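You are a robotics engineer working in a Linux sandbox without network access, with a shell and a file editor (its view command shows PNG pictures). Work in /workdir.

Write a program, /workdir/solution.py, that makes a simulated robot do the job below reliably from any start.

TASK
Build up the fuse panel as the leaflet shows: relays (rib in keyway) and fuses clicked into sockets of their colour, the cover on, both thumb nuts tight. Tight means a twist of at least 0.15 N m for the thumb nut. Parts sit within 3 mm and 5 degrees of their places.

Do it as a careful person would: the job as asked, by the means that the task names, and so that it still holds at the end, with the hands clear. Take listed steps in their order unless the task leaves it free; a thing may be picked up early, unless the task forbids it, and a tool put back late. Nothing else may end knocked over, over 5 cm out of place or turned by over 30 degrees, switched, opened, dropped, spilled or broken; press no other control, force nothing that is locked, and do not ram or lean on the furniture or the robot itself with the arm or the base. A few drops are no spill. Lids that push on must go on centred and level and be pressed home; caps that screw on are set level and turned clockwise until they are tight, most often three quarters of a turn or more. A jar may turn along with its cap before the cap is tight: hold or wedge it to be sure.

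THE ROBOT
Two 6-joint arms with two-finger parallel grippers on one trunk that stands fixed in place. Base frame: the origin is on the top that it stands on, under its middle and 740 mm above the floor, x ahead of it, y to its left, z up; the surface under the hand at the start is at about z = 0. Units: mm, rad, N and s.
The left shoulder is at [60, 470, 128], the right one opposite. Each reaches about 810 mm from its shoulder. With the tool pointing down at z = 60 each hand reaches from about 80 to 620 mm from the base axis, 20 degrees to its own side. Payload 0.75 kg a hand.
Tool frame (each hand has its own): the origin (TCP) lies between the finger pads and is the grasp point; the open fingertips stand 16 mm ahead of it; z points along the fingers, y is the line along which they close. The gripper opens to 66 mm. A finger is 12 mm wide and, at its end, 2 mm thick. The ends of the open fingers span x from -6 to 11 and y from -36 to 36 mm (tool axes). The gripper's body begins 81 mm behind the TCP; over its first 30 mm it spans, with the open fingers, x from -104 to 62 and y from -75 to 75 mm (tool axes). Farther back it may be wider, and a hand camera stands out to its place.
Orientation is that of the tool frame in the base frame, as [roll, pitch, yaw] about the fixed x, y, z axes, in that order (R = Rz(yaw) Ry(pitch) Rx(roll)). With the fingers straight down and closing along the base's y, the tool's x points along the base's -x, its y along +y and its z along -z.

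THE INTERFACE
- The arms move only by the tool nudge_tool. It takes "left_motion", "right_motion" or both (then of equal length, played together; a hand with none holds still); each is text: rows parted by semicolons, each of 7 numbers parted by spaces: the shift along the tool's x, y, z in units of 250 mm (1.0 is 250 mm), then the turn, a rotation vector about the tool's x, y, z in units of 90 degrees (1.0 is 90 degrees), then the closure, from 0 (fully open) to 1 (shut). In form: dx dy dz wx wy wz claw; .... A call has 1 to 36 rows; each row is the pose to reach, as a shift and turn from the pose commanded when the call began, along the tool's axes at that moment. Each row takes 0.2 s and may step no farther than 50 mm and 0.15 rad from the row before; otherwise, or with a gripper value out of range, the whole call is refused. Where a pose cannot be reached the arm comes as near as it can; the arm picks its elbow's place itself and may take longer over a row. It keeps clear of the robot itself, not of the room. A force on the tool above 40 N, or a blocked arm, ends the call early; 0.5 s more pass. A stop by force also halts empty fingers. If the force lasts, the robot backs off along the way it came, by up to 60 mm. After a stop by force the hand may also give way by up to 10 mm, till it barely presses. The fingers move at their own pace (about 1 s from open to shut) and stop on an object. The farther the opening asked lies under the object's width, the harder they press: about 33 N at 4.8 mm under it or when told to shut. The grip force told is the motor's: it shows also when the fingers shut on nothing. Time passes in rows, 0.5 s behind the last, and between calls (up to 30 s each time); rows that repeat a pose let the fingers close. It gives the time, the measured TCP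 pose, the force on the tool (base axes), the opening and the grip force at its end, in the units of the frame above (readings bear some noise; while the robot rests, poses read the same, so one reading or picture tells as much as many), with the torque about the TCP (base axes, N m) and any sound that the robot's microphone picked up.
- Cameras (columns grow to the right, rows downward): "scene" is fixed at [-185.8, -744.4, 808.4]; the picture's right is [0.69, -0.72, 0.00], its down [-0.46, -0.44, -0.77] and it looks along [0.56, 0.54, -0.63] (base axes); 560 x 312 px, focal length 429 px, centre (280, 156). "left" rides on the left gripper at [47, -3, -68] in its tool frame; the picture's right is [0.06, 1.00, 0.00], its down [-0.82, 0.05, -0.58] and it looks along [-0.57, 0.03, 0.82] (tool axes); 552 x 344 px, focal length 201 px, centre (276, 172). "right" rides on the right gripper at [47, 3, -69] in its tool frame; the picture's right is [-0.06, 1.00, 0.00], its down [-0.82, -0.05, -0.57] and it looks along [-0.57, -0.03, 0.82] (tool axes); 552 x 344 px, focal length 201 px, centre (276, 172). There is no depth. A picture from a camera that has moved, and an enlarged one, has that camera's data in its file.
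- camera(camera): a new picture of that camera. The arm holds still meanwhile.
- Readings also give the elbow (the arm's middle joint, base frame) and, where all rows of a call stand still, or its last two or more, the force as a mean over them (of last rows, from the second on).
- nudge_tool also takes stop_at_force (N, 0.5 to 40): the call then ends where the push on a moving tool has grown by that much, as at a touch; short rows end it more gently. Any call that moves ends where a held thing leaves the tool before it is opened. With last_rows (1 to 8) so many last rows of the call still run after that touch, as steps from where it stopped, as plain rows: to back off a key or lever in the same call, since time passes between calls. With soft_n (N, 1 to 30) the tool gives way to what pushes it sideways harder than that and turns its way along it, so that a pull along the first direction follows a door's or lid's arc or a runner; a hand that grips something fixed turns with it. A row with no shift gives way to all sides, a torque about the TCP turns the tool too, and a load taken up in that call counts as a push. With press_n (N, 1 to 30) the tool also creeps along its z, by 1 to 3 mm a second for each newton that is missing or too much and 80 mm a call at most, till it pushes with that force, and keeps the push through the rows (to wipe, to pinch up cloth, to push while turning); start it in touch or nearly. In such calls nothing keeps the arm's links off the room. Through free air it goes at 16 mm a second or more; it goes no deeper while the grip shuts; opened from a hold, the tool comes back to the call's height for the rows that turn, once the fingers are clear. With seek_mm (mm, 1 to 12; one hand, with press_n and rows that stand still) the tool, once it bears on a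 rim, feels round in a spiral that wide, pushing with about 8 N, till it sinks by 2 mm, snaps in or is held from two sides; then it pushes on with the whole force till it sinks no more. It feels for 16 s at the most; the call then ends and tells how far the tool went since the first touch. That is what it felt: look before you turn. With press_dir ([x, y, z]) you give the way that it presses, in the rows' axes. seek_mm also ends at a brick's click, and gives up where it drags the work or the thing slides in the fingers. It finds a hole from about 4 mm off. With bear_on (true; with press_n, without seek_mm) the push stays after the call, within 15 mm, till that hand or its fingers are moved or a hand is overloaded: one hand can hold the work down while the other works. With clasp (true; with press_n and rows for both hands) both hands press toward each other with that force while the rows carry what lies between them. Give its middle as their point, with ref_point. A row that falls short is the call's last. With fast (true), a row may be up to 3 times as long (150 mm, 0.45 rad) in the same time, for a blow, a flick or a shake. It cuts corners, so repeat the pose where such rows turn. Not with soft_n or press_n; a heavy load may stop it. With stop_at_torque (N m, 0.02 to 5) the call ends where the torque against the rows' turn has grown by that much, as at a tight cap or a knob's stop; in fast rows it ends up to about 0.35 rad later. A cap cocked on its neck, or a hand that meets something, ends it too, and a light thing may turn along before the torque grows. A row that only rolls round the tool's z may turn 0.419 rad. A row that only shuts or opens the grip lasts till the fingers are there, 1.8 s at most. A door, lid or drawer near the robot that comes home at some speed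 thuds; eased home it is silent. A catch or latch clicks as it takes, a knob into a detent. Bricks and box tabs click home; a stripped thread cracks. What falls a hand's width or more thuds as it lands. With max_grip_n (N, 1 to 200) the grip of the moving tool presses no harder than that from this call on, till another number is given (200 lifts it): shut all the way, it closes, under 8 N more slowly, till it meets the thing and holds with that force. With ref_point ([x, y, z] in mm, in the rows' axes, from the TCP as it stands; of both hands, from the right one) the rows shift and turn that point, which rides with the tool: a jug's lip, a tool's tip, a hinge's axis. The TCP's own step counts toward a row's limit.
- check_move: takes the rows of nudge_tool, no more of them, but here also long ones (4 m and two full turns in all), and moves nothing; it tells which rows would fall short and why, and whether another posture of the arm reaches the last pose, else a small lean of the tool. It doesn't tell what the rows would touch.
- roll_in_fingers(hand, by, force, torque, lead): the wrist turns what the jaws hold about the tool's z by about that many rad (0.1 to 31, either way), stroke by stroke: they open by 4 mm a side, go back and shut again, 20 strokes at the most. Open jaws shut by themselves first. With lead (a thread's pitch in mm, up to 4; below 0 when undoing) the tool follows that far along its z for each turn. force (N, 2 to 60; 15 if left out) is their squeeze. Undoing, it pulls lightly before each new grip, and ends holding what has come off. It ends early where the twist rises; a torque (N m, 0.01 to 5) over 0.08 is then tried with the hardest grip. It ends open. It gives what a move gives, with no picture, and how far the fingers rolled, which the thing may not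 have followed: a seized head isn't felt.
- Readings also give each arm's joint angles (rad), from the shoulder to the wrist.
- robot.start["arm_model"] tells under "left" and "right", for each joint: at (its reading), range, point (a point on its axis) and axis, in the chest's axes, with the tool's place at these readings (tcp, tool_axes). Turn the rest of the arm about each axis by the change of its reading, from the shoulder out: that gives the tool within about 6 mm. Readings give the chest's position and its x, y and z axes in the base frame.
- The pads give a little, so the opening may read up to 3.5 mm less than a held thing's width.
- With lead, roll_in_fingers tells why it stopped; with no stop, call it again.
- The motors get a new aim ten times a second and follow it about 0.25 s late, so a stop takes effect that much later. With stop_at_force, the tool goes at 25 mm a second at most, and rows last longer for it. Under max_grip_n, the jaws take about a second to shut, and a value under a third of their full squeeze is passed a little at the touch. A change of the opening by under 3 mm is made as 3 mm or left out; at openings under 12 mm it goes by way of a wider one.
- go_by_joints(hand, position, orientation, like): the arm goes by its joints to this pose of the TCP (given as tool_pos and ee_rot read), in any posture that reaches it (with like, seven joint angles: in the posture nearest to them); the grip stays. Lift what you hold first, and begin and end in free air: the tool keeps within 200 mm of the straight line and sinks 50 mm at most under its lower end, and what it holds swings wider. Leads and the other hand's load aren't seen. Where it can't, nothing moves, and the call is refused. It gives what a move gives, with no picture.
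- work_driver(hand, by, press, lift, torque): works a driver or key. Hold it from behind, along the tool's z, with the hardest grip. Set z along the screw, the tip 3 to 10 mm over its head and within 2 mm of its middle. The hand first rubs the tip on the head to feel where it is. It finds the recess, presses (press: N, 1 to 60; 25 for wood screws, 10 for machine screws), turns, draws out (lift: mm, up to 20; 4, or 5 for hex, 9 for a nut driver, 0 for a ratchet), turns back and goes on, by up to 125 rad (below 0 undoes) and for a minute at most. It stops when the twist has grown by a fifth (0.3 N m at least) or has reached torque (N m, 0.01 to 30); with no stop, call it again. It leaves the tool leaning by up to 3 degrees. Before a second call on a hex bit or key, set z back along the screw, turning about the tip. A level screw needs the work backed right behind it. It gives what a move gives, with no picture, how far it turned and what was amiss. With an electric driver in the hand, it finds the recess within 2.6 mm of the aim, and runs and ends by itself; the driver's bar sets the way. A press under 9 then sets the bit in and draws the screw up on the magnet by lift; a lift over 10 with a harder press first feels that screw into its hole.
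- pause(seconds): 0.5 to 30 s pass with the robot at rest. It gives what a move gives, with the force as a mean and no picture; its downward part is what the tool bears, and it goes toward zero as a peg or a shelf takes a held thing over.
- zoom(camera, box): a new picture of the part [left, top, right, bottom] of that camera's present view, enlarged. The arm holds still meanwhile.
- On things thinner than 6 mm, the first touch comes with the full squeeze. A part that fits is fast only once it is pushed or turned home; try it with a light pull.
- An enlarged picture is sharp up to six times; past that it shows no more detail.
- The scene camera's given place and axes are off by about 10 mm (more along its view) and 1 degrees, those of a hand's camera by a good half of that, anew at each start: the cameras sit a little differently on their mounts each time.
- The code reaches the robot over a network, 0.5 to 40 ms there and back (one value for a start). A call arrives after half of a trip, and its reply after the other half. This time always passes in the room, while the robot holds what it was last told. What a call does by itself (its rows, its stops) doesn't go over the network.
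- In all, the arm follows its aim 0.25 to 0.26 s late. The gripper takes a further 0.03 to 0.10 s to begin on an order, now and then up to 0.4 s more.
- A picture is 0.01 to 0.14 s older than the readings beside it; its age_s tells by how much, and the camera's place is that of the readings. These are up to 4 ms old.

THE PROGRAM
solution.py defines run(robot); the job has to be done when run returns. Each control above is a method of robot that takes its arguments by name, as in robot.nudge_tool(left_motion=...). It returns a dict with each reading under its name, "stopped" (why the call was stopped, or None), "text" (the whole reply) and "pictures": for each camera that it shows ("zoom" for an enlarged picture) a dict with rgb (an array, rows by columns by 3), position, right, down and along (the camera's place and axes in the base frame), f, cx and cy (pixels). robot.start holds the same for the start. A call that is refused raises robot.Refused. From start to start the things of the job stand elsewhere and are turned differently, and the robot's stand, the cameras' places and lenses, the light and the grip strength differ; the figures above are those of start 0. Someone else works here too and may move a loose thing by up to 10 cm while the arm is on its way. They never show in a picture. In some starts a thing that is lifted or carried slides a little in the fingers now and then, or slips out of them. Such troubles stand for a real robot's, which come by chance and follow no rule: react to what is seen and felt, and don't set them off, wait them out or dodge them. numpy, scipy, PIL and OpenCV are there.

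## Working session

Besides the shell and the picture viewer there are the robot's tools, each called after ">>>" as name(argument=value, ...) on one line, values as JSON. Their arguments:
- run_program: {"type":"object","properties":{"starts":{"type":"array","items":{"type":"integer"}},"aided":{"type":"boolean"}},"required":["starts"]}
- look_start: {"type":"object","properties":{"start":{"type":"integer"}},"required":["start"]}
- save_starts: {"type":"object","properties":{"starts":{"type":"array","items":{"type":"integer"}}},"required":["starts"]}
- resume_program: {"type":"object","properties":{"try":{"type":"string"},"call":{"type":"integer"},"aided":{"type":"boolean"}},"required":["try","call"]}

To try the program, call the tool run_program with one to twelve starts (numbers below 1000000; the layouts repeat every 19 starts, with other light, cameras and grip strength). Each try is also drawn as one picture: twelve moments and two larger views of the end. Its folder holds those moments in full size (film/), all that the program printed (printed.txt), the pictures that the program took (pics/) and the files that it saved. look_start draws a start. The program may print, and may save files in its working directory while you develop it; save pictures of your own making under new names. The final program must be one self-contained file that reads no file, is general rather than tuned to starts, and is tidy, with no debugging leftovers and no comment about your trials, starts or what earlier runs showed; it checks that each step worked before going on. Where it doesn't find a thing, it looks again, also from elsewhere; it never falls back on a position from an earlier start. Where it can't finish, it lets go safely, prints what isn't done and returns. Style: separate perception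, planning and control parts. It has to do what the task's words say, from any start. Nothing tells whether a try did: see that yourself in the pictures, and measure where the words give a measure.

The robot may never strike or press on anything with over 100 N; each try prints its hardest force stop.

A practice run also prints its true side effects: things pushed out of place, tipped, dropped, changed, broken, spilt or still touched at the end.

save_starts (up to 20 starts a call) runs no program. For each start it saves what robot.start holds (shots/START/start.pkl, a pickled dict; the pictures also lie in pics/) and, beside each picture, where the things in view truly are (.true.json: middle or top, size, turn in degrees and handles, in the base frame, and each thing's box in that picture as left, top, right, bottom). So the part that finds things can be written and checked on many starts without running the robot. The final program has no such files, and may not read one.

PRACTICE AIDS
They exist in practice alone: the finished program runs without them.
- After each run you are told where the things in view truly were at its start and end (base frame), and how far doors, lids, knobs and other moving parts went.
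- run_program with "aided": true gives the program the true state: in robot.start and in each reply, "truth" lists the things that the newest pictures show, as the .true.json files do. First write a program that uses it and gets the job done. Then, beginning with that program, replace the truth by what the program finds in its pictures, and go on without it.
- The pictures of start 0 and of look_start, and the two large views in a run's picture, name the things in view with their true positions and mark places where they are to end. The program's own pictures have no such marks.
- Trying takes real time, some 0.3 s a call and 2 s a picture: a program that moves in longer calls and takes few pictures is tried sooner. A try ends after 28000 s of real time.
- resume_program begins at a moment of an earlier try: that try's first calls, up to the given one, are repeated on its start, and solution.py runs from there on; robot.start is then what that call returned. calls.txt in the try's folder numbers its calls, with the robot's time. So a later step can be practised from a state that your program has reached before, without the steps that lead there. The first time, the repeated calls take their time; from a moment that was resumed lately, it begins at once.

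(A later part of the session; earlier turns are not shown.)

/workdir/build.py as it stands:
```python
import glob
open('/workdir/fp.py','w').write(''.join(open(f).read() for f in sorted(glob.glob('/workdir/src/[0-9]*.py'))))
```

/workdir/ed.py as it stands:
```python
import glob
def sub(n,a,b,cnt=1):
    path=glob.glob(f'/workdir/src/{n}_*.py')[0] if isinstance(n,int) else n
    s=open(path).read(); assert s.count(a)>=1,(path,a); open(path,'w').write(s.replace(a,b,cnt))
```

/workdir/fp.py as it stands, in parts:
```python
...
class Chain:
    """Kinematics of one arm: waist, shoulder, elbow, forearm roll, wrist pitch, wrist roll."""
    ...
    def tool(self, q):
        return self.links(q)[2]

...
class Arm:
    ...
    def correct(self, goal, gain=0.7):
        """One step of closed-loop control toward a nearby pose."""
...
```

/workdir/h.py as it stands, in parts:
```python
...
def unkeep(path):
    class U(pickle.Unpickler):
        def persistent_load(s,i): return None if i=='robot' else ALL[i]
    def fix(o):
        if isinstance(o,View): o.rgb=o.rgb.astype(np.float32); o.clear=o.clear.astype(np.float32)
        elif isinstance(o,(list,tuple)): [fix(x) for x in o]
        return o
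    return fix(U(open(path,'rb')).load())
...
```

```bash
cd /workdir; python3 - <<'E'
from h import *
S=unkeep('runs/035_start53/sends.pkl')
for n,side,aim,q,F,T,off in S:
    if 573<=n<=588 or 641<=n<=646 or 886<=n<=899: 
        c=Chain(np.array([60,470*(1 if side=='left' else -1),128.]))
        print(n,side,c.tool(q+off)[:3,3].round(1),F,T)
E
for d in runs/035_start*; do echo $d; grep -h "labels" $d/log.txt | awk '{ if ($3<60 || $4<0.5) print }'; done; df -h /workdir | tail -1
```

```text
573 left [248.2 140.4  61.5] [-0.4 -1.1  0.1] [0.08 0.07 0.03]
574 left [248.8 139.5  48.3] [ 0.5 -0.2  1.7] [ 0.04  0.07 -0.02]
575 left [248.8 139.5  47.7] [-0.4 -0.4  1.5] [0.09 0.07 0.02]
576 left [248.3 139.4  47.1] [ 0.9 -0.9  4. ] [0.12 0.08 0.05]
577 left [248.2 139.8  82.9] [ 0.2 -1.  -7.4] [-0.38  0.08  0.  ]
579 left [232.6  31.4 115.5] [-2.1 -5.4 13. ] [ 0.26 -0.41 -0.04]
580 left [230.7  32.9 113.7] [ -2.2 -14.1  10.2] [ 0.02 -0.21 -0.32]
582 left [241.5  22.6 103.1] [-7.3 -0.3  6.4] [ 0.16 -0.03  0.25]
584 left [239.4  24.4  99.4] [ -4.1 -12.9   8.2] [ 0.26 -0.1   0.04]
587 left [239.5  29.8  93.5] [-3.2 -9.5  8.8] [ 0.36 -0.1  -0.09]
588 left [239.9  30.   93.6] [-10.9  -9.7  19. ] [ 0.79 -0.24  0.17]
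641 left [253.7  53.5 148. ] [ 1.4 -1.1 -5.3] [-0.22  0.12  0.05]
643 left [147.9 112.5  61.7] [-0.7  4.  -3.6] [-0.4   0.2  -0.02]
644 left [146.7 112.3  35.4] [-0.5 -5.2 13.2] [ 0.48  0.11 -0.09]
645 left [149.4 115.6  28.6] [0.7 0.  0.3] [0.09 0.04 0.03]
646 left [150.1 114.   62.6] [ 0.3 -0.1 -2.7] [-0.12 -0.02  0.01]
886 right [143.8 131.2  40.7] [3.  4.6 3.1] [-0.13  0.    0.08]
887 right [144.  131.3  43.1] [-1.4 -1.  -1.3] [ 0.13  0.02 -0.01]
888 right [143.9 131.1  41.9] [2.  6.9 2.6] [-0.13  0.1   0.01]
889 right [140.8 131.3  41.3] [1.3 6.1 0.9] [-0.07  0.1   0.03]
890 right [142.4 128.8  71.3] [-1.5 -0.2 -7. ] [-0.15  0.25 -0.04]
892 right [209.3  58.9  82.4] [ 0.7 18.9 -9.3] [-0.03  0.36  0.68]
893 right [210.3  61.9  90. ] [-5.2 10.7 -9.9] [0.24 0.52 0.59]
895 right [212.   57.7  86.2] [-6.2 14.2 -5.1] [0.02 0.38 0.67]
897 right [211.3  61.2  86.6] [-9.4  4.4 -4.7] [0.01 0.54 0.63]
runs/035_start47
269   labels 41 0.67 [-0.9  0.2  0.3] [0.  0.  0.1]
1343   labels 19 0.27 [ 0.6 -0.  -0.1] [ 0. -0.  0.]
1424   labels 32 0.58 [ 0.5 -0.4 -0.2] [-0. -0. -0.]
runs/035_start53
416   labels 48 0.73 [-0.5  0.4  0.2] [0. 0. 0.]
586   labels 35 0.32 [ 0.2  0.4 -0.2] [-0.  0.  0.]
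605   labels 59 0.35 [-0.   0.2 -0.4] [ 0. -0. -0.]
626   labels 0 0.00 [0. 0. 0.] [0. 0. 0.]
1044   labels 45 0.78 [-0.6  0.1  0. ] [-0. -0.  0.]
runs/035_start57
299   labels 57 0.69 [ 0.1 -0.1 -0.1] [-0. -0. -0.]
1446   labels 23 0.48 [ 0.1  0.3 -0. ] [ 0. -0.  0.]
1531   labels 30 0.59 [-0. -0. -0.] [-0. -0.  0.]
runs/035_start59
209   labels 53 0.74 [-0.1 -0.3 -0.1] [-0. -0.  0.]
1362   labels 47 0.47 [ 0.5 -0.4 -0.1] [ 0. -0.  0.]
1397   labels 36 0.51 [ 0.1 -0.1 -0. ] [0. 0. 0.]
1482   labels 37 0.61 [ 0.1 -0.2 -0. ] [-0. -0. -0.]
runs/035_start62
285   labels 43 0.80 [-0.3  0.2  0.1] [0. 0. 0.]
1303   labels 52 0.67 [ 0.4 -0.   0. ] [ 0. -0. -0.]
1345   labels 28 0.31 [ 0.1  0.3 -0.1] [ 0. -0.  0.]
1415   labels 40 0.65 [-0.3 -0.1 -0. ] [-0.  0.  0.]
runs/035_start64
408   labels 48 0.75 [ 0.2 -0.2 -0.1] [-0. -0. -0.]
1472   labels 46 0.73 [-0.1 -0.4 -0.1] [-0. -0.  0.]
1538   labels 33 0.45 [-0.1  0.1 -0.1] [ 0. -0. -0.]
runs/035_start67
221   labels 40 0.77 [-0.3 -0.3 -0. ] [-0. -0.  0.]
1036   labels 37 0.48 [ 0.1 -0.1 -0.1] [-0. -0. -0.]
1295   labels 48 0.83 [ 0.  -0.1 -0.1] [-0. -0. -0.]
1335   labels 39 0.55 [ 0.3  0.2 -0.1] [ 0. -0.  0.]
1394   labels 19 0.20 [0. 0. 0.] [-0. -0.  0.]
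runs/035_start68
218   labels 40 0.69 [-0.7  0.1  0.2] [0. 0. 0.]
1374   labels 35 0.49 [ 0.6 -0.1 -0.1] [ 0. -0.  0.]
1460   labels 37 0.64 [ 0.4 -0.2 -0.2] [-0. -0. -0.]
/dev/vda        252G   20G   62G  25% /
```

```bash
cd /workdir; cp -r src old/src_ctx7; cp fp.py old/fp_ctx7.py; python3 - <<'E'
from ed import sub
sub(3,"""            if max(distance, np.degrees(angle)) < within * (1 + done / 8) or self.touching:
                break
            self.correct(goal)
""","""            if max(distance, np.degrees(angle)) < within * (1 + done / 8) or self.touching or not self.correct(goal):
                break
""")
E
python3 build.py; rm -rf runs/03[0-5]*/pics; cat tmp/cfg.json; free -m
```

```text
{"state": "none", "do": "job.build(); job.finish()"}               total        used        free      shared  buff/cache   available
Mem:            3984         391        3382          13         470        3593
Swap:              0           0           0
```

>>> run_program(starts=[70,71,73,74,75,79,82,88])

```text
start 70: the program ran to its end; ended at 2524 s after 1547 calls; force stops 0; side effects: none; picture: runs/036_start70/film.png
truly, at the start (base frame, mm): panel cover middle [447.0, -463.0, 29.0], turned -134.0 degrees; blue relay middle [216.0, 420.0, 14.0], turned -36.0 degrees; white relay middle [411.0, 21.0, 14.0], turned -145.0 degrees; purple relay middle [366.0, 399.0, 14.0], turned -78.0 degrees; white relay middle [455.0, 408.0, 14.0], turned 146.0 degrees; blue relay middle [48.0, 166.0, 14.0], turned 170.0 degrees; green blade fuse middle [14.0, 262.0, 5.0], turned 60.0 degrees; yellow blade fuse middle [133.0, 147.0, 5.0], turned -157.0 degrees; red blade fuse middle [288.0, 128.0, 5.0], turned -1.0 degrees; yellow blade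 fuse middle [355.0, 286.0, 5.0], turned -87.0 degrees; orange blade fuse middle [522.0, 361.0, 5.0], turned 11.0 degrees; blue blade fuse middle [339.0, 107.0, 5.0], turned 101.0 degrees; orange blade fuse middle [292.0, 369.0, 5.0], turned 171.0 degrees; blue blade fuse middle [127.0, -45.0, 5.0], turned 124.0 degrees; yellow blade fuse middle [481.0, 229.0, 5.0], turned 32.0 degrees; green blade fuse middle [407.0, 268.0, 5.0], turned 136.0 degrees
truly, at the end (base frame, mm): panel cover middle [275.0, -51.0, 59.0], turned -90.0 degrees; blue relay middle [314.0, -139.0, 41.0], turned -90.0 degrees; white relay middle [314.0, -6.0, 41.0], turned -90.0 degrees; purple relay middle [314.0, -50.0, 42.0], turned -90.0 degrees; white relay middle [314.0, -95.0, 41.0], turned -90.0 degrees; blue relay middle [314.0, 39.0, 41.0], turned -91.0 degrees; green blade fuse middle [226.0, -69.0, 38.0], turned 90.0 degrees; yellow blade fuse middle [264.0, 6.0, 38.0], turned 90.0 degrees; red blade fuse middle [264.0, -32.0, 38.0], turned 90.0 degrees; yellow blade fuse middle [226.0, -32.0, 39.0], turned 90.0 degrees; orange blade fuse middle [226.0, 43.0, 39.0], turned 90.0 degrees; blue blade fuse middle [226.0, 6.0, 39.0], turned 90.0 degrees; orange blade fuse middle [264.0, -106.0, 39.0], turned 90.0 degrees; blue blade fuse middle [264.0, -143.0, 39.0], turned 90.0 degrees; yellow blade fuse middle [264.0, -68.0, 39.0], turned 90.0 degrees; green blade fuse middle [226.0, -143.0, 39.0], turned 90.0 degrees
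Trouble: the purple relay does not lie as expected.
Trouble: the blue fuse slipped from the fingers.
The fuse panel is built up.
calls 1547 sim 2524 wall 1903 in calls 1602 pics 224

start 71: the program ran to its end; ended at 2669 s after 1504 calls; force stops 0; side effects: none; picture: runs/036_start71/film.png
truly, at the start (base frame, mm): panel cover middle [293.0, -562.0, 29.0], turned 41.0 degrees; blue relay middle [501.0, 219.0, 14.0], turned -55.0 degrees; white relay middle [255.0, 58.0, 15.0], turned 1.0 degrees; purple relay middle [358.0, 322.0, 14.0], turned 146.0 degrees; white relay middle [434.0, 372.0, 14.0], turned -124.0 degrees; blue relay middle [108.0, 84.0, 14.0], turned -56.0 degrees; green blade fuse middle [282.0, 433.0, 5.0], turned -49.0 degrees; yellow blade fuse middle [59.0, 319.0, 5.0], turned 133.0 degrees; red blade fuse middle [122.0, 343.0, 5.0], turned -171.0 degrees; yellow blade fuse middle [69.0, 198.0, 5.0], turned 18.0 degrees; orange blade fuse middle [226.0, 403.0, 5.0], turned -16.0 degrees; blue blade fuse middle [114.0, -91.0, 5.0], turned 118.0 degrees; orange blade fuse middle [330.0, -188.0, 5.0], turned -122.0 degrees; blue blade fuse middle [371.0, 200.0, 5.0], turned 105.0 degrees; yellow blade fuse middle [221.0, 326.0, 5.0], turned 3.0 degrees; green blade fuse middle [364.0, -105.0, 5.0], turned 58.0 degrees
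truly, at the end (base frame, mm): panel cover middle [225.0, -100.0, 59.0], turned 90.0 degrees; blue relay middle [264.0, -11.0, 41.0], turned -90.0 degrees; white relay middle [264.0, -56.0, 41.0], turned -90.0 degrees; purple relay middle [264.0, -100.0, 41.0], turned -90.0 degrees; white relay middle [264.0, -145.0, 42.0], turned -90.0 degrees; blue relay middle [264.0, -189.0, 41.0], turned -90.0 degrees; green blade fuse middle [176.0, -193.0, 39.0], turned 90.0 degrees; orange blade fuse middle [214.0, -155.0, 39.0], turned 90.0 degrees; orange blade fuse middle [176.0, -7.0, 39.0], turned 90.0 degrees; blue blade fuse middle [214.0, -193.0, 39.0], turned 90.0 degrees; yellow blade fuse middle [214.0, -45.0, 39.0], turned 90.0 degrees; green blade fuse middle [176.0, -119.0, 39.0], turned 90.0 degrees; red blade fuse middle [214.0, -82.0, 39.0], turned 90.0 degrees; green blade fuse middle [214.0, -7.0, 38.0], turned 90.0 degrees; thumb nut middle [225.0, 24.0, 77.0], turned -139.0 degrees; thumb nut middle [225.0, -224.0, 77.0], turned -21.0 degrees
Trouble: the rib of the blue relay is on another side.
Trouble: the rib of the purple relay is on another side.
Trouble: the white relay does not lie as expected.
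Trouble: the white relay does not lie as expected.
The fuse panel is built up.
calls 1504 sim 2669 wall 2039 in calls 1774 pics 197

start 73: the program ran to its end; ended at 2264 s after 1484 calls; force stops 0; side effects: none; picture: runs/036_start73/film.png
truly, at the start (base frame, mm): panel cover middle [300.0, -284.0, 29.0], turned -175.0 degrees; blue relay middle [79.0, 324.0, 14.0], turned 16.0 degrees; white relay middle [416.0, 359.0, 14.0], turned -112.0 degrees; purple relay middle [598.0, 376.0, 14.0], turned 1.0 degrees; white relay middle [417.0, 276.0, 14.0], turned 44.0 degrees; blue relay middle [504.0, 512.0, 14.0], turned -47.0 degrees; green blade fuse middle [116.0, 224.0, 5.0], turned -57.0 degrees; yellow blade fuse middle [536.0, 331.0, 5.0], turned 92.0 degrees; red blade fuse middle [477.0, 345.0, 5.0], turned -63.0 degrees; yellow blade fuse middle [343.0, 204.0, 5.0], turned -3.0 degrees; orange blade fuse middle [434.0, 52.0, 5.0], turned -145.0 degrees; blue blade fuse middle [106.0, 95.0, 5.0], turned 153.0 degrees; orange blade fuse middle [437.0, -19.0, 5.0], turned 85.0 degrees; blue blade fuse middle [153.0, 155.0, 5.0], turned -151.0 degrees; yellow blade fuse middle [218.0, 520.0, 5.0], turned 169.0 degrees; green blade fuse middle [184.0, 225.0, 5.0], turned 80.0 degrees
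truly, at the end (base frame, mm): panel cover middle [274.0, 51.0, 59.0], turned 90.0 degrees; blue relay middle [314.0, -39.0, 42.0], turned -90.0 degrees; white relay middle [314.0, 6.0, 41.0], turned -90.0 degrees; purple relay middle [314.0, 50.0, 41.0], turned -90.0 degrees; white relay middle [314.0, 95.0, 42.0], turned -90.0 degrees; blue relay middle [314.0, 139.0, 41.0], turned -90.0 degrees; green blade fuse middle [264.0, 142.0, 39.0], turned 90.0 degrees; yellow blade fuse middle [264.0, 106.0, 39.0], turned 90.0 degrees; red blade fuse middle [226.0, -6.0, 38.0], turned -90.0 degrees; yellow blade fuse middle [226.0, 69.0, 39.0], turned 90.0 degrees; orange blade fuse middle [226.0, 143.0, 39.0], turned 90.0 degrees; blue blade fuse middle [264.0, -43.0, 39.0], turned 90.0 degrees; orange blade fuse middle [264.0, -6.0, 39.0], turned 90.0 degrees; blue blade fuse middle [226.0, 106.0, 39.0], turned 90.0 degrees; yellow blade fuse middle [264.0, 32.0, 39.0], turned 90.0 degrees; green blade fuse middle [226.0, -43.0, 39.0], turned 90.0 degrees
The fuse panel is built up.
calls 1484 sim 2264 wall 1745 in calls 1513 pics 187

start 74: the program ran to its end; ended at 2673 s after 1508 calls; force stops 0; side effects: none; picture: runs/036_start74/film.png
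truly, at the start (base frame, mm): panel cover middle [405.0, -484.0, 29.0], turned 39.0 degrees; white relay middle [602.0, 227.0, 14.0], turned 37.0 degrees; purple relay middle [319.0, 345.0, 14.0], turned 105.0 degrees; white relay middle [53.0, 138.0, 14.0], turned 29.0 degrees; green blade fuse middle [320.0, 61.0, 5.0], turned 58.0 degrees; yellow blade fuse middle [502.0, 275.0, 5.0], turned 140.0 degrees; red blade fuse middle [124.0, 185.0, 5.0], turned -154.0 degrees; yellow blade fuse middle [438.0, 91.0, 5.0], turned -14.0 degrees; orange blade fuse middle [76.0, -45.0, 5.0], turned 62.0 degrees; blue blade fuse middle [424.0, 27.0, 5.0], turned 116.0 degrees; orange blade fuse middle [318.0, 232.0, 5.0], turned 0.0 degrees; blue blade fuse middle [150.0, 32.0, 5.0], turned -95.0 degrees; yellow blade fuse middle [396.0, 347.0, 5.0], turned 79.0 degrees; green blade fuse middle [453.0, 349.0, 5.0], turned 70.0 degrees; red blade fuse middle [433.0, 404.0, 5.0], turned -178.0 degrees; green blade fuse middle [432.0, 182.0, 5.0], turned -168.0 degrees
truly, at the end (base frame, mm): panel cover middle [274.0, -101.0, 59.0], turned 90.0 degrees; white relay middle [314.0, -56.0, 42.0], turned -90.0 degrees; purple relay middle [314.0, -100.0, 42.0], turned -90.0 degrees; white relay middle [314.0, -145.0, 42.0], turned -90.0 degrees; blue relay middle [314.0, -11.0, 41.0], turned -90.0 degrees; green blade fuse middle [226.0, -119.0, 39.0], turned 90.0 degrees; yellow blade fuse middle [226.0, -82.0, 39.0], turned 90.0 degrees; yellow blade fuse middle [264.0, -45.0, 38.0], turned 90.0 degrees; blue blade fuse middle [264.0, -193.0, 39.0], turned 90.0 degrees; orange blade fuse middle [226.0, -7.0, 39.0], turned -90.0 degrees; yellow blade fuse middle [264.0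, -119.0, 39.0], turned 90.0 degrees; green blade fuse middle [226.0, -193.0, 39.0], turned 90.0 degrees; green blade fuse middle [264.0, -8.0, 39.0], turned 90.0 degrees; thumb nut middle [275.0, 24.0, 77.0], turned -149.0 degrees; relay carrier middle [330.0, 275.0, 10.0], turned -90.0 degrees
Trouble: the dark cover slipped from the fingers.
Trouble: the left thumb nut is not tight yet.
The fuse panel is built up.
calls 1508 sim 2673 wall 2047 in calls 1812 pics 187

start 75: the program ran to its end; ended at 2260 s after 1433 calls; force stops 0; side effects: none; picture: runs/036_start75/film.png
truly, at the start (base frame, mm): panel cover middle [349.0, -389.0, 29.0], turned 5.0 degrees; blue relay middle [243.0, 392.0, 14.0], turned 161.0 degrees; white relay middle [167.0, 128.0, 14.0], turned 149.0 degrees; purple relay middle [311.0, 402.0, 14.0], turned -107.0 degrees; white relay middle [417.0, 228.0, 14.0], turned 25.0 degrees; blue relay middle [152.0, 324.0, 14.0], turned 152.0 degrees; green blade fuse middle [142.0, 54.0, 5.0], turned 8.0 degrees; yellow blade fuse middle [504.0, 232.0, 5.0], turned 59.0 degrees; red blade fuse middle [455.0, -155.0, 5.0], turned 113.0 degrees; yellow blade fuse middle [102.0, 190.0, 5.0], turned -66.0 degrees; orange blade fuse middle [409.0, 22.0, 5.0], turned -140.0 degrees; blue blade fuse middle [290.0, 283.0, 5.0], turned 178.0 degrees; orange blade fuse middle [564.0, 234.0, 5.0], turned 116.0 degrees; blue blade fuse middle [55.0, 265.0, 5.0], turned -118.0 degrees; yellow blade fuse middle [431.0, 384.0, 5.0], turned -41.0 degrees; green blade fuse middle [237.0, 452.0, 5.0], turned 72.0 degrees
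truly, at the end (base frame, mm): panel cover middle [274.0, -50.0, 59.0], turned 90.0 degrees; blue relay middle [314.0, 39.0, 41.0], turned -90.0 degrees; white relay middle [314.0, -95.0, 41.0], turned -90.0 degrees; purple relay middle [314.0, -50.0, 42.0], turned -90.0 degrees; white relay middle [314.0, -6.0, 41.0], turned -90.0 degrees; blue relay middle [314.0, -139.0, 42.0], turned -90.0 degrees; yellow blade fuse middle [226.0, -31.0, 39.0], turned 90.0 degrees; red blade fuse middle [226.0, -106.0, 39.0], turned 90.0 degrees; orange blade fuse middle [264.0, -105.0, 39.0], turned 90.0 degrees; blue blade fuse middle [226.0, 6.0, 39.0], turned 90.0 degrees; orange blade fuse middle [226.0, 42.0, 39.0], turned -90.0 degrees; yellow blade fuse middle [264.0, -69.0, 39.0], turned 90.0 degrees; green blade fuse middle [264.0, 43.0, 39.0], turned 90.0 degrees; red blade fuse middle [264.0, -32.0, 39.0], turned 90.0 degrees; green blade fuse middle [226.0, -69.0, 39.0], turned 90.0 degrees; thumb nut middle [275.0, -174.0, 77.0], turned 91.0 degrees
Trouble: the orange fuse slipped from the fingers.
The fuse panel is built up.
calls 1433 sim 2260 wall 1714 in calls 1477 pics 186

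start 79: the program ran to its end; ended at 2259 s after 1400 calls; force stops 0; side effects: none; picture: runs/036_start79/film.png
truly, at the start (base frame, mm): panel cover middle [274.0, -434.0, 29.0], turned 90.0 degrees; blue relay middle [89.0, 333.0, 14.0], turned -43.0 degrees; white relay middle [386.0, 369.0, 14.0], turned 172.0 degrees; purple relay middle [558.0, 230.0, 14.0], turned 166.0 degrees; white relay middle [354.0, 109.0, 14.0], turned 82.0 degrees; blue relay middle [363.0, 415.0, 14.0], turned 137.0 degrees; green blade fuse middle [534.0, 350.0, 5.0], turned -115.0 degrees; yellow blade fuse middle [113.0, 135.0, 5.0], turned 100.0 degrees; red blade fuse middle [413.0, 126.0, 5.0], turned -127.0 degrees; yellow blade fuse middle [454.0, 259.0, 5.0], turned -44.0 degrees; orange blade fuse middle [101.0, -78.0, 5.0], turned 97.0 degrees; blue blade fuse middle [409.0, 40.0, 5.0], turned 54.0 degrees; orange blade fuse middle [219.0, 429.0, 5.0], turned 165.0 degrees; blue blade fuse middle [134.0, 2.0, 5.0], turned -58.0 degrees; yellow blade fuse middle [420.0, 201.0, 5.0], turned -2.0 degrees; green blade fuse middle [524.0, 294.0, 5.0], turned -173.0 degrees
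truly, at the end (base frame, mm): panel cover middle [274.0, -50.0, 59.0], turned 90.0 degrees; blue relay middle [314.0, -139.0, 41.0], turned -90.0 degrees; white relay middle [314.0, -6.0, 41.0], turned -90.0 degrees; purple relay middle [314.0, -50.0, 41.0], turned -90.0 degrees; white relay middle [314.0, -95.0, 42.0], turned -90.0 degrees; blue relay middle [314.0, 39.0, 42.0], turned -90.0 degrees; green blade fuse middle [226.0, -69.0, 39.0], turned 90.0 degrees; yellow blade fuse middle [264.0, 5.0, 39.0], turned 90.0 degrees; red blade fuse middle [226.0, -106.0, 39.0], turned 90.0 degrees; yellow blade fuse middle [264.0, -69.0, 39.0], turned 90.0 degrees; orange blade fuse middle [226.0, 43.0, 38.0], turned 90.0 degrees; blue blade fuse middle [226.0, 6.0, 39.0], turned 90.0 degrees; orange blade fuse middle [264.0, -105.0, 39.0], turned 90.0 degrees; blue blade fuse middle [264.0, -143.0, 39.0], turned 90.0 degrees; yellow blade fuse middle [226.0, -32.0, 38.0], turned 90.0 degrees; green blade fuse middle [264.0, 42.0, 38.0], turned 90.0 degrees
Trouble: the red fuse does not lie as expected.
The fuse panel is built up.
calls 1400 sim 2259 wall 1749 in calls 1493 pics 187

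start 82: the program ran to its end; ended at 2620 s after 1548 calls; force stops 0; side effects: none; picture: runs/036_start82/film.png
truly, at the start (base frame, mm): panel cover middle [422.0, -480.0, 29.0], turned -164.0 degrees; blue relay middle [296.0, 376.0, 14.0], turned -143.0 degrees; white relay middle [431.0, 207.0, 14.0], turned 102.0 degrees; purple relay middle [450.0, 26.0, 14.0], turned 79.0 degrees; white relay middle [651.0, 211.0, 14.0], turned -115.0 degrees; blue relay middle [72.0, 130.0, 14.0], turned -146.0 degrees; green blade fuse middle [427.0, 161.0, 5.0], turned 178.0 degrees; yellow blade fuse middle [231.0, 62.0, 5.0], turned 138.0 degrees; red blade fuse middle [558.0, 196.0, 5.0], turned -107.0 degrees; yellow blade fuse middle [140.0, -104.0, 5.0], turned -165.0 degrees; orange blade fuse middle [406.0, 374.0, 5.0], turned 51.0 degrees; blue blade fuse middle [59.0, 246.0, 5.0], turned -62.0 degrees; orange blade fuse middle [423.0, 87.0, 5.0], turned 18.0 degrees; blue blade fuse middle [84.0, 20.0, 5.0], turned -125.0 degrees; yellow blade fuse middle [143.0, 294.0, 5.0], turned -15.0 degrees; green blade fuse middle [158.0, 27.0, 5.0], turned 162.0 degrees
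truly, at the end (base frame, mm): panel cover middle [274.0, -100.0, 59.0], turned -90.0 degrees; blue relay middle [314.0, -11.0, 42.0], turned -90.0 degrees; white relay middle [314.0, -145.0, 41.0], turned -90.0 degrees; purple relay middle [314.0, -100.0, 42.0], turned -90.0 degrees; white relay middle [314.0, -56.0, 41.0], turned -90.0 degrees; blue relay middle [314.0, -189.0, 42.0], turned -90.0 degrees; green blade fuse middle [226.0, -119.0, 39.0], turned 90.0 degrees; yellow blade fuse middle [226.0, -82.0, 39.0], turned 90.0 degrees; red blade fuse middle [264.0, -82.0, 39.0], turned 90.0 degrees; yellow blade fuse middle [264.0, -119.0, 39.0], turned 90.0 degrees; orange blade fuse middle [264.0, -156.0, 39.0], turned 90.0 degrees; blue blade fuse middle [264.0, -193.0, 39.0], turned 90.0 degrees; orange blade fuse middle [226.0, -7.0, 38.0], turned 90.0 degrees; blue blade fuse middle [226.0, -45.0, 39.0], turned 90.0 degrees; yellow blade fuse middle [264.0, -45.0, 39.0], turned 90.0 degrees; green blade fuse middle [226.0, -193.0, 39.0], turned 90.0 degrees
Trouble: the blue relay does not lie as expected.
The fuse panel is built up.
calls 1548 sim 2620 wall 1969 in calls 1641 pics 225

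start 88: the program ran to its end; ended at 2550 s after 1577 calls; force stops 0; side effects: none; picture: runs/036_start88/film.png
truly, at the start (base frame, mm): panel cover middle [285.0, -404.0, 29.0], turned 87.0 degrees; blue relay middle [52.0, 214.0, 14.0], turned -152.0 degrees; white relay middle [100.0, 128.0, 14.0], turned -49.0 degrees; purple relay middle [334.0, 433.0, 14.0], turned -41.0 degrees; white relay middle [338.0, 373.0, 14.0], turned 141.0 degrees; blue relay middle [422.0, 228.0, 14.0], turned 153.0 degrees; green blade fuse middle [399.0, 4.0, 5.0], turned 6.0 degrees; yellow blade fuse middle [164.0, 132.0, 5.0], turned -154.0 degrees; red blade fuse middle [426.0, 164.0, 5.0], turned 26.0 degrees; yellow blade fuse middle [132.0, 221.0, 5.0], turned -104.0 degrees; orange blade fuse middle [534.0, 262.0, 5.0], turned 50.0 degrees; blue blade fuse middle [404.0, 446.0, 5.0], turned 114.0 degrees; orange blade fuse middle [385.0, -121.0, 5.0], turned 176.0 degrees; blue blade fuse middle [102.0, 11.0, 5.0], turned 50.0 degrees; yellow blade fuse middle [605.0, 264.0, 5.0], turned -87.0 degrees; green blade fuse middle [194.0, 424.0, 5.0], turned -37.0 degrees
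truly, at the end (base frame, mm): panel cover middle [275.0, -49.0, 59.0], turned 90.0 degrees; blue relay middle [314.0, -139.0, 41.0], turned -90.0 degrees; white relay middle [314.0, -94.0, 41.0], turned -90.0 degrees; purple relay middle [314.0, -50.0, 42.0], turned -90.0 degrees; white relay middle [314.0, -6.0, 42.0], turned -90.0 degrees; blue relay middle [314.0, 39.0, 41.0], turned -90.0 degrees; green blade fuse middle [226.0, -69.0, 39.0], turned 90.0 degrees; red blade fuse middle [264.0, -31.0, 38.0], turned 90.0 degrees; yellow blade fuse middle [264.0, 6.0, 38.0], turned 90.0 degrees; orange blade fuse middle [264.0, -106.0, 39.0], turned 90.0 degrees; blue blade fuse middle [264.0, -142.0, 38.0], turned 90.0 degrees; orange blade fuse middle [226.0, 43.0, 38.0], turned 90.0 degrees; blue blade fuse middle [226.0, 6.0, 39.0], turned 90.0 degrees; yellow blade fuse middle [226.0, -31.0, 39.0], turned -90.0 degrees; green blade fuse middle [226.0, -142.0, 39.0], turned 90.0 degrees; red blade fuse middle [226.0, -105.0, 39.0], turned 90.0 degrees
Trouble: the blue relay does not lie as expected.
Trouble: the yellow fuse slipped from the fingers.
The fuse panel is built up.
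calls 1577 sim 2550 wall 1923 in calls 1641 pics 196
```

```bash
cd /workdir; for s in 70 74 75 88; do echo "=== $s"; grep -v -E "settle" runs/036_start$s/log.txt | grep -B7 -A22 -E "slipped" | cut -c1-200; done
```

```text
=== 70
1151 == advance sim 1578 wall 1222
1151  take blue fuse [345. 109.   5.] left cost 2.2 open 48 tilt 20 -> [130. 100.   4.]
1155   hover 0.89 dz 0.6 [-0.6  0.5 -0.5] [ 0.5  0.1 -0.2]
1161    shut 32.9
1162   width 32.9
1164    heard thud nudge_tool
1164    STOP nudge_tool stopped in row 24 (left hand): the held thing left the tool; the commanded pose is now the measured one
1164   TROUBLE the blue fuse slipped from the fingers [134.76  91.71 162.46]
1165 == advance sim 1602 wall 1242
1170   update 0.2s [] missing ['blue fuse']
1175   update 0.3s [] missing ['blue fuse']
1180   update 0.4s ['dat 0.78 [ 392 -164   10]'] missing ['blue fuse']
1185   update 0.7s ['yef 0.72 [349 286   5]'] missing ['blue fuse']
1185 == advance sim 1622 wall 1255
1189   update 0.6s ['yef 0.91 [348 286   5]'] missing ['blue fuse']
1189 == advance sim 1627 wall 1258
1189  take yellow fuse [348. 286.   5.] left cost 3.2 open 48 tilt 20 -> [130. 100.   4.]
1193   hover 0.42 dz 0.0 [-0.   0.  -0.4] [ 0.8 -0.   0. ]
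1198    shut 32.9
1199   width 32.9
1206 == advance sim 1652 wall 1276
1206  take yellow fuse [130. 100.   4.] left cost 0.9 open 43 tilt 49 -> yellow fuse in row 3, place 4 from the right
1210   hover 0.77 dz -0.4 [ 0.4 -0.5  0. ] [ 0.4 -0.3 -0. ]
1218    shut 28.0
1219   width 28.0
1227   hand 0.79 [-0.3 -0.4 -1.3] [0.  0.3 0. ]
1228   labels 285 0.90 [-0.1 -0.2 -0.2] [0.1 0.  0.1]
1233    press 9 z 68.8 moved [-0.9 -1.1 -1.6] F [-0.3 -2.3  6.9] w 28.0
1234    press 16 z 67.2 moved [-0.5 -0.7 -3.2] F [ 0.5 -0.2 13.1] w 28.0
1235    press 0 z 64.0 moved [ 0. -0.  0.] F [-0.6  2.4 -0.9] w 28.0
=== 74
1277   update 0.4s ['dac 0.61 [ 407 -486   47]'] missing []
1277 == advance sim 1699 wall 1295
1277  take dark cover [ 407. -486.   47.] right cost 0.3 open 28 tilt 1 -> cover
1281   hover 0.77 dz -0.1 [-0.4  0.5 -0.1] [0.1 0.1 0.7]
1286    shut 13.6
1287   width 13.6
1289    STOP nudge_tool stopped in row 6 (right hand): the held thing left the tool; the commanded pose is now the measured one
1289   TROUBLE the dark cover slipped from the fingers [ 360.57 -468.81  305.46]
1290 == advance sim 1713 wall 1304
1295   update 0.4s [] missing ['dark cover']
1300   update 0.6s ['dac 0.65 [ 418 -500   47]'] missing []
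1300 == advance sim 1722 wall 1310
1304   update 0.2s ['dac 0.65 [ 418 -500   47]'] missing []
1304 == advance sim 1726 wall 1313
1304  take dark cover [ 418. -500.   47.] right cost 0.3 open 28 tilt 1 -> cover
1308   hover 0.78 dz -0.1 [-0.3  0.4 -0.1] [0.1 0.1 0.3]
1315    shut 13.6
1316   width 13.6
1324   hand 0.51 [-0.3 -0.  -1.1] [-0.3  0.   0. ]
1325   labels 52 0.79 [ 0.  0. -0.] [-0.  0. -0.]
1336    press 4 z 94.8 moved [ 0.1 -0.2 -0.9] F [ 0.9  0.  -0.5] w 13.6
1338    press 8 z 88.2 moved [ 0.1 -0.1 -0.3] F [-0.7 -1.8  9.2] w 13.6
1339    press 0 z 87.9 moved [ 0.1 -0.  -0. ] F [-1.  -1.7 -1.8] w 13.6
1339   lower_onto_studs True [-0.1  0.1 -1.7] [0. 0. 0.] z0 89.6
1341   FITTED cover True
1341 == advance sim 1761 wall 1341
1345   update 0.3s ['dat 0.91 [149 -95  10]'] missing []
1345 == advance sim 1767 wall 1346
1345  take dark thumb nut [149. -95.  10.] right cost 0.3 open 38 tilt 0 -> right thumb nut
1349   hover 0.74 dz 0.0 [0.7 0.  0. ] [-0.   0.1  4. ]
=== 75
1169   update 0.5s ['orf 0.96 [570 240   5]'] missing []
1169 == advance sim 1589 wall 1210
1169  take orange fuse [570. 240.   5.] left cost 2.1 open 48 tilt 20 -> [430.  40.   4.]
1173   hover 0.94 dz 1.1 [-1.1  0.6 -0.1] [-0.1 -0.   0.1]
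1180    shut 32.8
1181   width 32.8
1183    STOP nudge_tool stopped in row 4 (left hand): the held thing left the tool; the commanded pose is now the measured one
1183   TROUBLE the orange fuse slipped from the fingers [562.48 243.54 172.54]
1184 == advance sim 1610 wall 1223
1189   update 0.5s ['orf 0.75 [558 259  11]'] missing []
1189 == advance sim 1614 wall 1226
1189  slide orange fuse [558. 259.  11.] left [20.  0.  0.] tilt 0.0
1193   hover 0.56 dz -0.0 [-0.2 -0.4  0. ] [ 0.1 -0.5 -0.5]
1194    shut 0.0
1197    press 6 z 49.4 moved [-0.1 -0.3  0.1] F [-2.2  0.5  7.8] w 0.0
1199    press 0 z 39.9 moved [-0.4  0.2 -0.8] F [ 4.7 -2.   0.4] w 0.0
1205   update 1.1s ['orf 0.93 [570 260   5]'] missing []
1205 == advance sim 1636 wall 1243
1205  take orange fuse [570. 260.   5.] left cost 0.9 open 43 tilt 49 -> orange fuse in row 3, place 6 from the right
1209   hover 0.93 dz 0.3 [-0.3 -0.2 -0.5] [ 0.   0.1 -0.1]
1216    shut 27.8
1217   width 27.8
1225   hand 0.71 [-0.5  0.  -0.3] [ 0.  -0.2  0. ]
1226   labels 170 0.94 [-0.4 -0.2 -0. ] [ 0. -0.  0.]
1233    press 9 z 68.0 moved [-0.5 -0.8 -0.6] F [ 0.6 -0.2  5.7] w 27.8
1234    press 16 z 67.4 moved [ 0.1 -0.5 -3.3] F [ 0.2 -0.6 10.3] w 27.8
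1235    press 22 z 63.9 moved [-0.2 -0.3 -1.5] F [-1.1  3.1 21.1] w 27.8
1236    press 0 z 62.4 moved [-0.   0.1 -0.5] F [-0.5  1.   0.2] w 27.8
1236   push_in True [-0.3 -0.4  4.1] [-0.3  0.5 -0.3] z0 57.6
1238   FITTED orange fuse in row 3, place 6 from the right False
=== 88
1079 == advance sim 1466 wall 1149
1079  take yellow fuse [595. 259.   5.] left cost 2.3 open 48 tilt 38 -> [ 130. -200.    4.]
1085   hover 0.87 dz -0.5 [ 0.5 -1.  -0.2] [-1.5  0.  -0.3]
1092    shut 32.8
1093   width 32.8
1095    heard thud nudge_tool
1095    STOP nudge_tool stopped in row 10 (left hand): the held thing left the tool; the commanded pose is now the measured one
1095   TROUBLE the yellow fuse slipped from the fingers [517.89 213.44 395.24]
1096 == advance sim 1494 wall 1168
1101   update 0.2s [] missing ['yellow fuse']
1106   update 2.8s ['yef 0.89 [683 370   5]', 'orf 0.54 [ 380 -117    4]'] missing []
1106 == advance sim 1514 wall 1181
1110   update 1.0s ['yef 0.92 [682 370   4]'] missing []
1110 == advance sim 1522 wall 1186
1110  take yellow fuse [682. 370.   4.] left cost 1.0 open 43 tilt 20 -> [410.  40.   4.]
1114   hover 0.91 dz -0.1 [ 0.1  0.2 -0. ] [-0.7  0.1 -0. ]
1120    shut 27.8
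1121   width 27.8
1127 == advance sim 1554 wall 1207
1127  take yellow fuse [410.  40.   4.] right cost 1.0 open 43 tilt 49 -> yellow fuse in row 3, place 4 from the right
1133   hover 0.85 dz -0.8 [ 0.8 -1.2  2.7] [-0.1 -0.4 -0.2]
1144    shut 27.8
1145   width 27.8
1153   hand 0.80 [ 1.7  0.2 -1.4] [ 0.  -0.3  0. ]
1154   labels 129 0.84 [-0.2 -0.3 -0.1] [0.  0.  0.1]
1158    press 9 z 68.3 moved [ 0.7  0.5 -3.1] F [0.7 2.1 5.1] w 27.8
1159    press 16 z 65.1 moved [ 2.6  0.9 -3. ] F [-1.  -5.1 17. ] w 27.8
1160    press 0 z 62.1 moved [-0.1 -0.2  0.1] F [-0.2  0.   0.5] w 27.8
1160   push_in True [-2.7 -0.8  3.3] [-0.2  0.6 -0.3] z0 58.7
1162   FITTED yellow fuse in row 3, place 4 from the right False
```

```bash
cd /workdir; grep -v -E "settle" runs/036_start74/log.txt | grep -B42 -A30 -E "not tight" | cut -c1-200; for s in 70 71 73 74 75 79 82 88; do echo == $s; grep -E "withstands|screw " runs/036_start$s/log.txt | grep -v "screw False" | cut -c1-150; done
```

```text
1363   hand 0.66 [-0.2 -0.1  1.3] [-0.3 -1.2  0. ]
1364   labels 30 0.36 [-0.3  0.  -0. ] [ 0.  0. -0.]
1371    seek moved [-1.7 -2.1 -3.5]
1373    roll 1.0 [ 278.6 -224.2   94.1] q5 -1.547 lag 0.002 [-0.16, 0.23, 0.0] 23.2
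1375    roll 4.1 [ 279.2 -225.9   92.3] q5 2.546 lag 0.009 [-0.03, -0.03, 0.0] 23.2
1376    press 14 z 92.3 moved [0.5 0.  0.3] F [ -2.9  -4.3 -13.4] w 23.2
1377    press 0 z 92.7 moved [-0.1  0.   0. ] F [-0.3 -0.7 -5.5] w 23.2
1377   start_thread True [ 0.5  0.4 -5.3] [ 1.7  1.  68.3] z0 97.9
1378   screw False 10.402 [ 279.7 -224.8   91.6] 37.2 0.36
1383   screw False 10.402 [ 279.7 -224.7   89.2] 36.0 1.32
1389   screw False 10.402 [ 280.1 -226.1   88.9] 35.6 2.25
1394    STOP roll_in_fingers the twist at the wrist rose to the torque asked for
1394   screw True 2.025 [ 277.4 -223.6   92. ] 36.0 1.32
1395    shut 22.4
1401   withstands True 7 turned 0.046 lag 0.026 [-0.09, 0.06, 0.24] 22.4
1403   FITTED right thumb nut True
1403 == advance sim 1992 wall 1525
1407   update 0.5s ['dat 0.88 [ 446 -104   10]'] missing []
1407 == advance sim 1999 wall 1529
1407  take dark thumb nut [ 446. -104.   10.] right cost 0.4 open 38 tilt 0 -> left thumb nut
1411   hover 0.68 dz -0.0 [ 0.2 -0.6 -0. ] [ 0.   0.  -3.5]
1414    shut 22.4
1415   width 22.4
1423   hand 0.70 [-1.1  1.1 -1. ] [0.6 0.6 0. ]
1424   labels 19 0.23 [-0.2 -0.1  0.1] [-0. -0.  0.]
1430    STOP nudge_tool stopped in row 3 (right hand): it sank and bears again, or is held from two sides; the commanded pose is now the measured one
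1431    seek moved [ 1.1 -0.5 -3.7]
1433    roll 1.0 [283.7  22.5  96.6] q5 -1.518 lag 0.01 [-0.17, 0.15, 0.06] 22.4
1435    roll 4.1 [282.1  24.4  95.7] q5 2.579 lag 0.013 [-0.13, 0.12, 0.02] 22.4
1436    press 14 z 95.7 moved [-0.1  0.1 -0.3] F [ -0.6  -2.1 -14.5] w 22.4
1437    press 0 z 95.4 moved [-0.1  0.   0.1] F [-1.2 -5.3 -5.2] w 22.4
1437   start_thread True [ 0.1 -0.3 -4.7] [-0.7  0.6 68.6] z0 100.2
1438   screw False 9.425 [289.   20.6  85.1] 66.0 2.68
1442   screw False 9.25 [281.9  23.4  85.6] 66.0 2.54
1448   screw False 3.857 [282.3  22.3  92.7] 66.0 2.52
1453   screw False 4.835 [283.   24.1  98.1] 66.0 2.52
1458   screw False 4.206 [283.9  22.5  84.9] 65.6 2.5
1462    STOP roll_in_fingers the grip shut on nothing
1462   screw False 2.461 [285.1  37.7  98. ] 0.0 3.01
1468   screw False 2.915 [288.8  27.1  89.7] 36.4 2.77
1474    STOP roll_in_fingers the grip shut on nothing
1474   screw False 0.75 [277.7  34.8  86.7] 16.0 2.33
1481   TROUBLE the left thumb nut is not tight yet
1482 == advance sim 2534 wall 1922
1495    shut 22.8
1496    STOP roll_in_fingers the grip shut on nothing
1496   screw False 3.683 [274.9  28.7  85.3] 24.0 -0.64
1500    STOP roll_in_fingers the twist at the wrist rose to the torque asked for
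1500   screw True 2.513 [283.4  23.8  97.9] 36.4 1.32
1501    shut 22.4
1504   withstands True 4 turned 0.005 lag 0.031 [0.27, 0.14, 0.25] 22.4
1506 == park sim 2667 wall 2044
== 70
1476   screw True 4.782 [ 279.2 -172.7   87.2] 35.3 0.85
1481   withstands True 5 turned 0.011 lag 0.037 [0.02, -0.09, 0.26] 22.4
1539   screw True 3.962 [273.8  82.1  86.1] 66.1 0.16
1543   withstands True 4 turned 0.011 lag 0.025 [-0.13, 0.05, 0.23] 20.3
== 71
1403   screw True 4.294 [ 233.9 -222.6   90.9] 36.3 0.5
1409   withstands True 6 turned 0.032 lag 0.028 [-0.08, 0.1, 0.24] 22.3
1496   screw True 4.59 [232.1  25.5  90.4] 65.9 1.3
1500   withstands True 4 turned 0.006 lag 0.03 [0.03, 0.0, 0.25] 22.3
== 73
1411   screw True 2.653 [275.7 -72.4  86.3] 65.8 1.79
1420   withstands True 9 turned 0.066 lag 0.03 [-0.04, 0.04, 0.26] 22.3
1476   screw True 1.972 [276.8 175.8  91. ] 36.2 1.48
1480   withstands True 4 turned 0.001 lag 0.035 [-0.15, -0.03, 0.26] 22.2
== 74
1394   screw True 2.025 [ 277.4 -223.6   92. ] 36.0 1.32
1401   withstands True 7 turned 0.046 lag 0.026 [-0.09, 0.06, 0.24] 22.4
1500   screw True 2.513 [283.4  23.8  97.9] 36.4 1.32
1504   withstands True 4 turned 0.005 lag 0.031 [0.27, 0.14, 0.25] 22.4
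== 75
1347   screw True 1.676 [ 276.8 -173.6   90.6] 36.2 1.16
1351   withstands True 4 turned 0.003 lag 0.033 [0.08, 0.07, 0.24] 22.2
1425   screw True 2.199 [276.6  73.4  92.9] 66.0 0.31
1429   withstands True 4 turned 0.005 lag 0.031 [0.02, -0.04, 0.23] 22.4
== 79
1320   screw True 2.705 [ 278.5 -172.9   90.2] 56.4 1.3
1324   withstands True 4 turned 0.013 lag 0.023 [0.09, 0.04, 0.26] 22.4
1392   screw True 3.665 [279.4  75.3  91.9] 35.6 0.25
1396   withstands True 4 turned 0.0 lag 0.036 [0.24, 0.22, 0.27] 22.4
== 82
1474   screw True 1.798 [ 274.6 -223.1   90.9] 35.4 1.16
1479   withstands True 5 turned 0.01 lag 0.038 [-0.03, 0.16, 0.32] 22.4
1539   screw True 2.635 [277.5  25.1  86.9] 56.4 0.68
1544   withstands True 5 turned 0.01 lag 0.038 [-0.15, 0.1, 0.23] 22.4
== 88
1489   screw True 6.754 [ 269.  -176.6   89.7] 55.4 0.83
1493   withstands True 4 turned 0.009 lag 0.027 [0.11, 0.07, 0.27] 22.2
1559   screw True 2.443 [276.   70.2  90. ] 35.7 2.33
1573   withstands True 14 turned 0.131 lag 0.025 [0.0, 0.0, 0.23] 21.4
```

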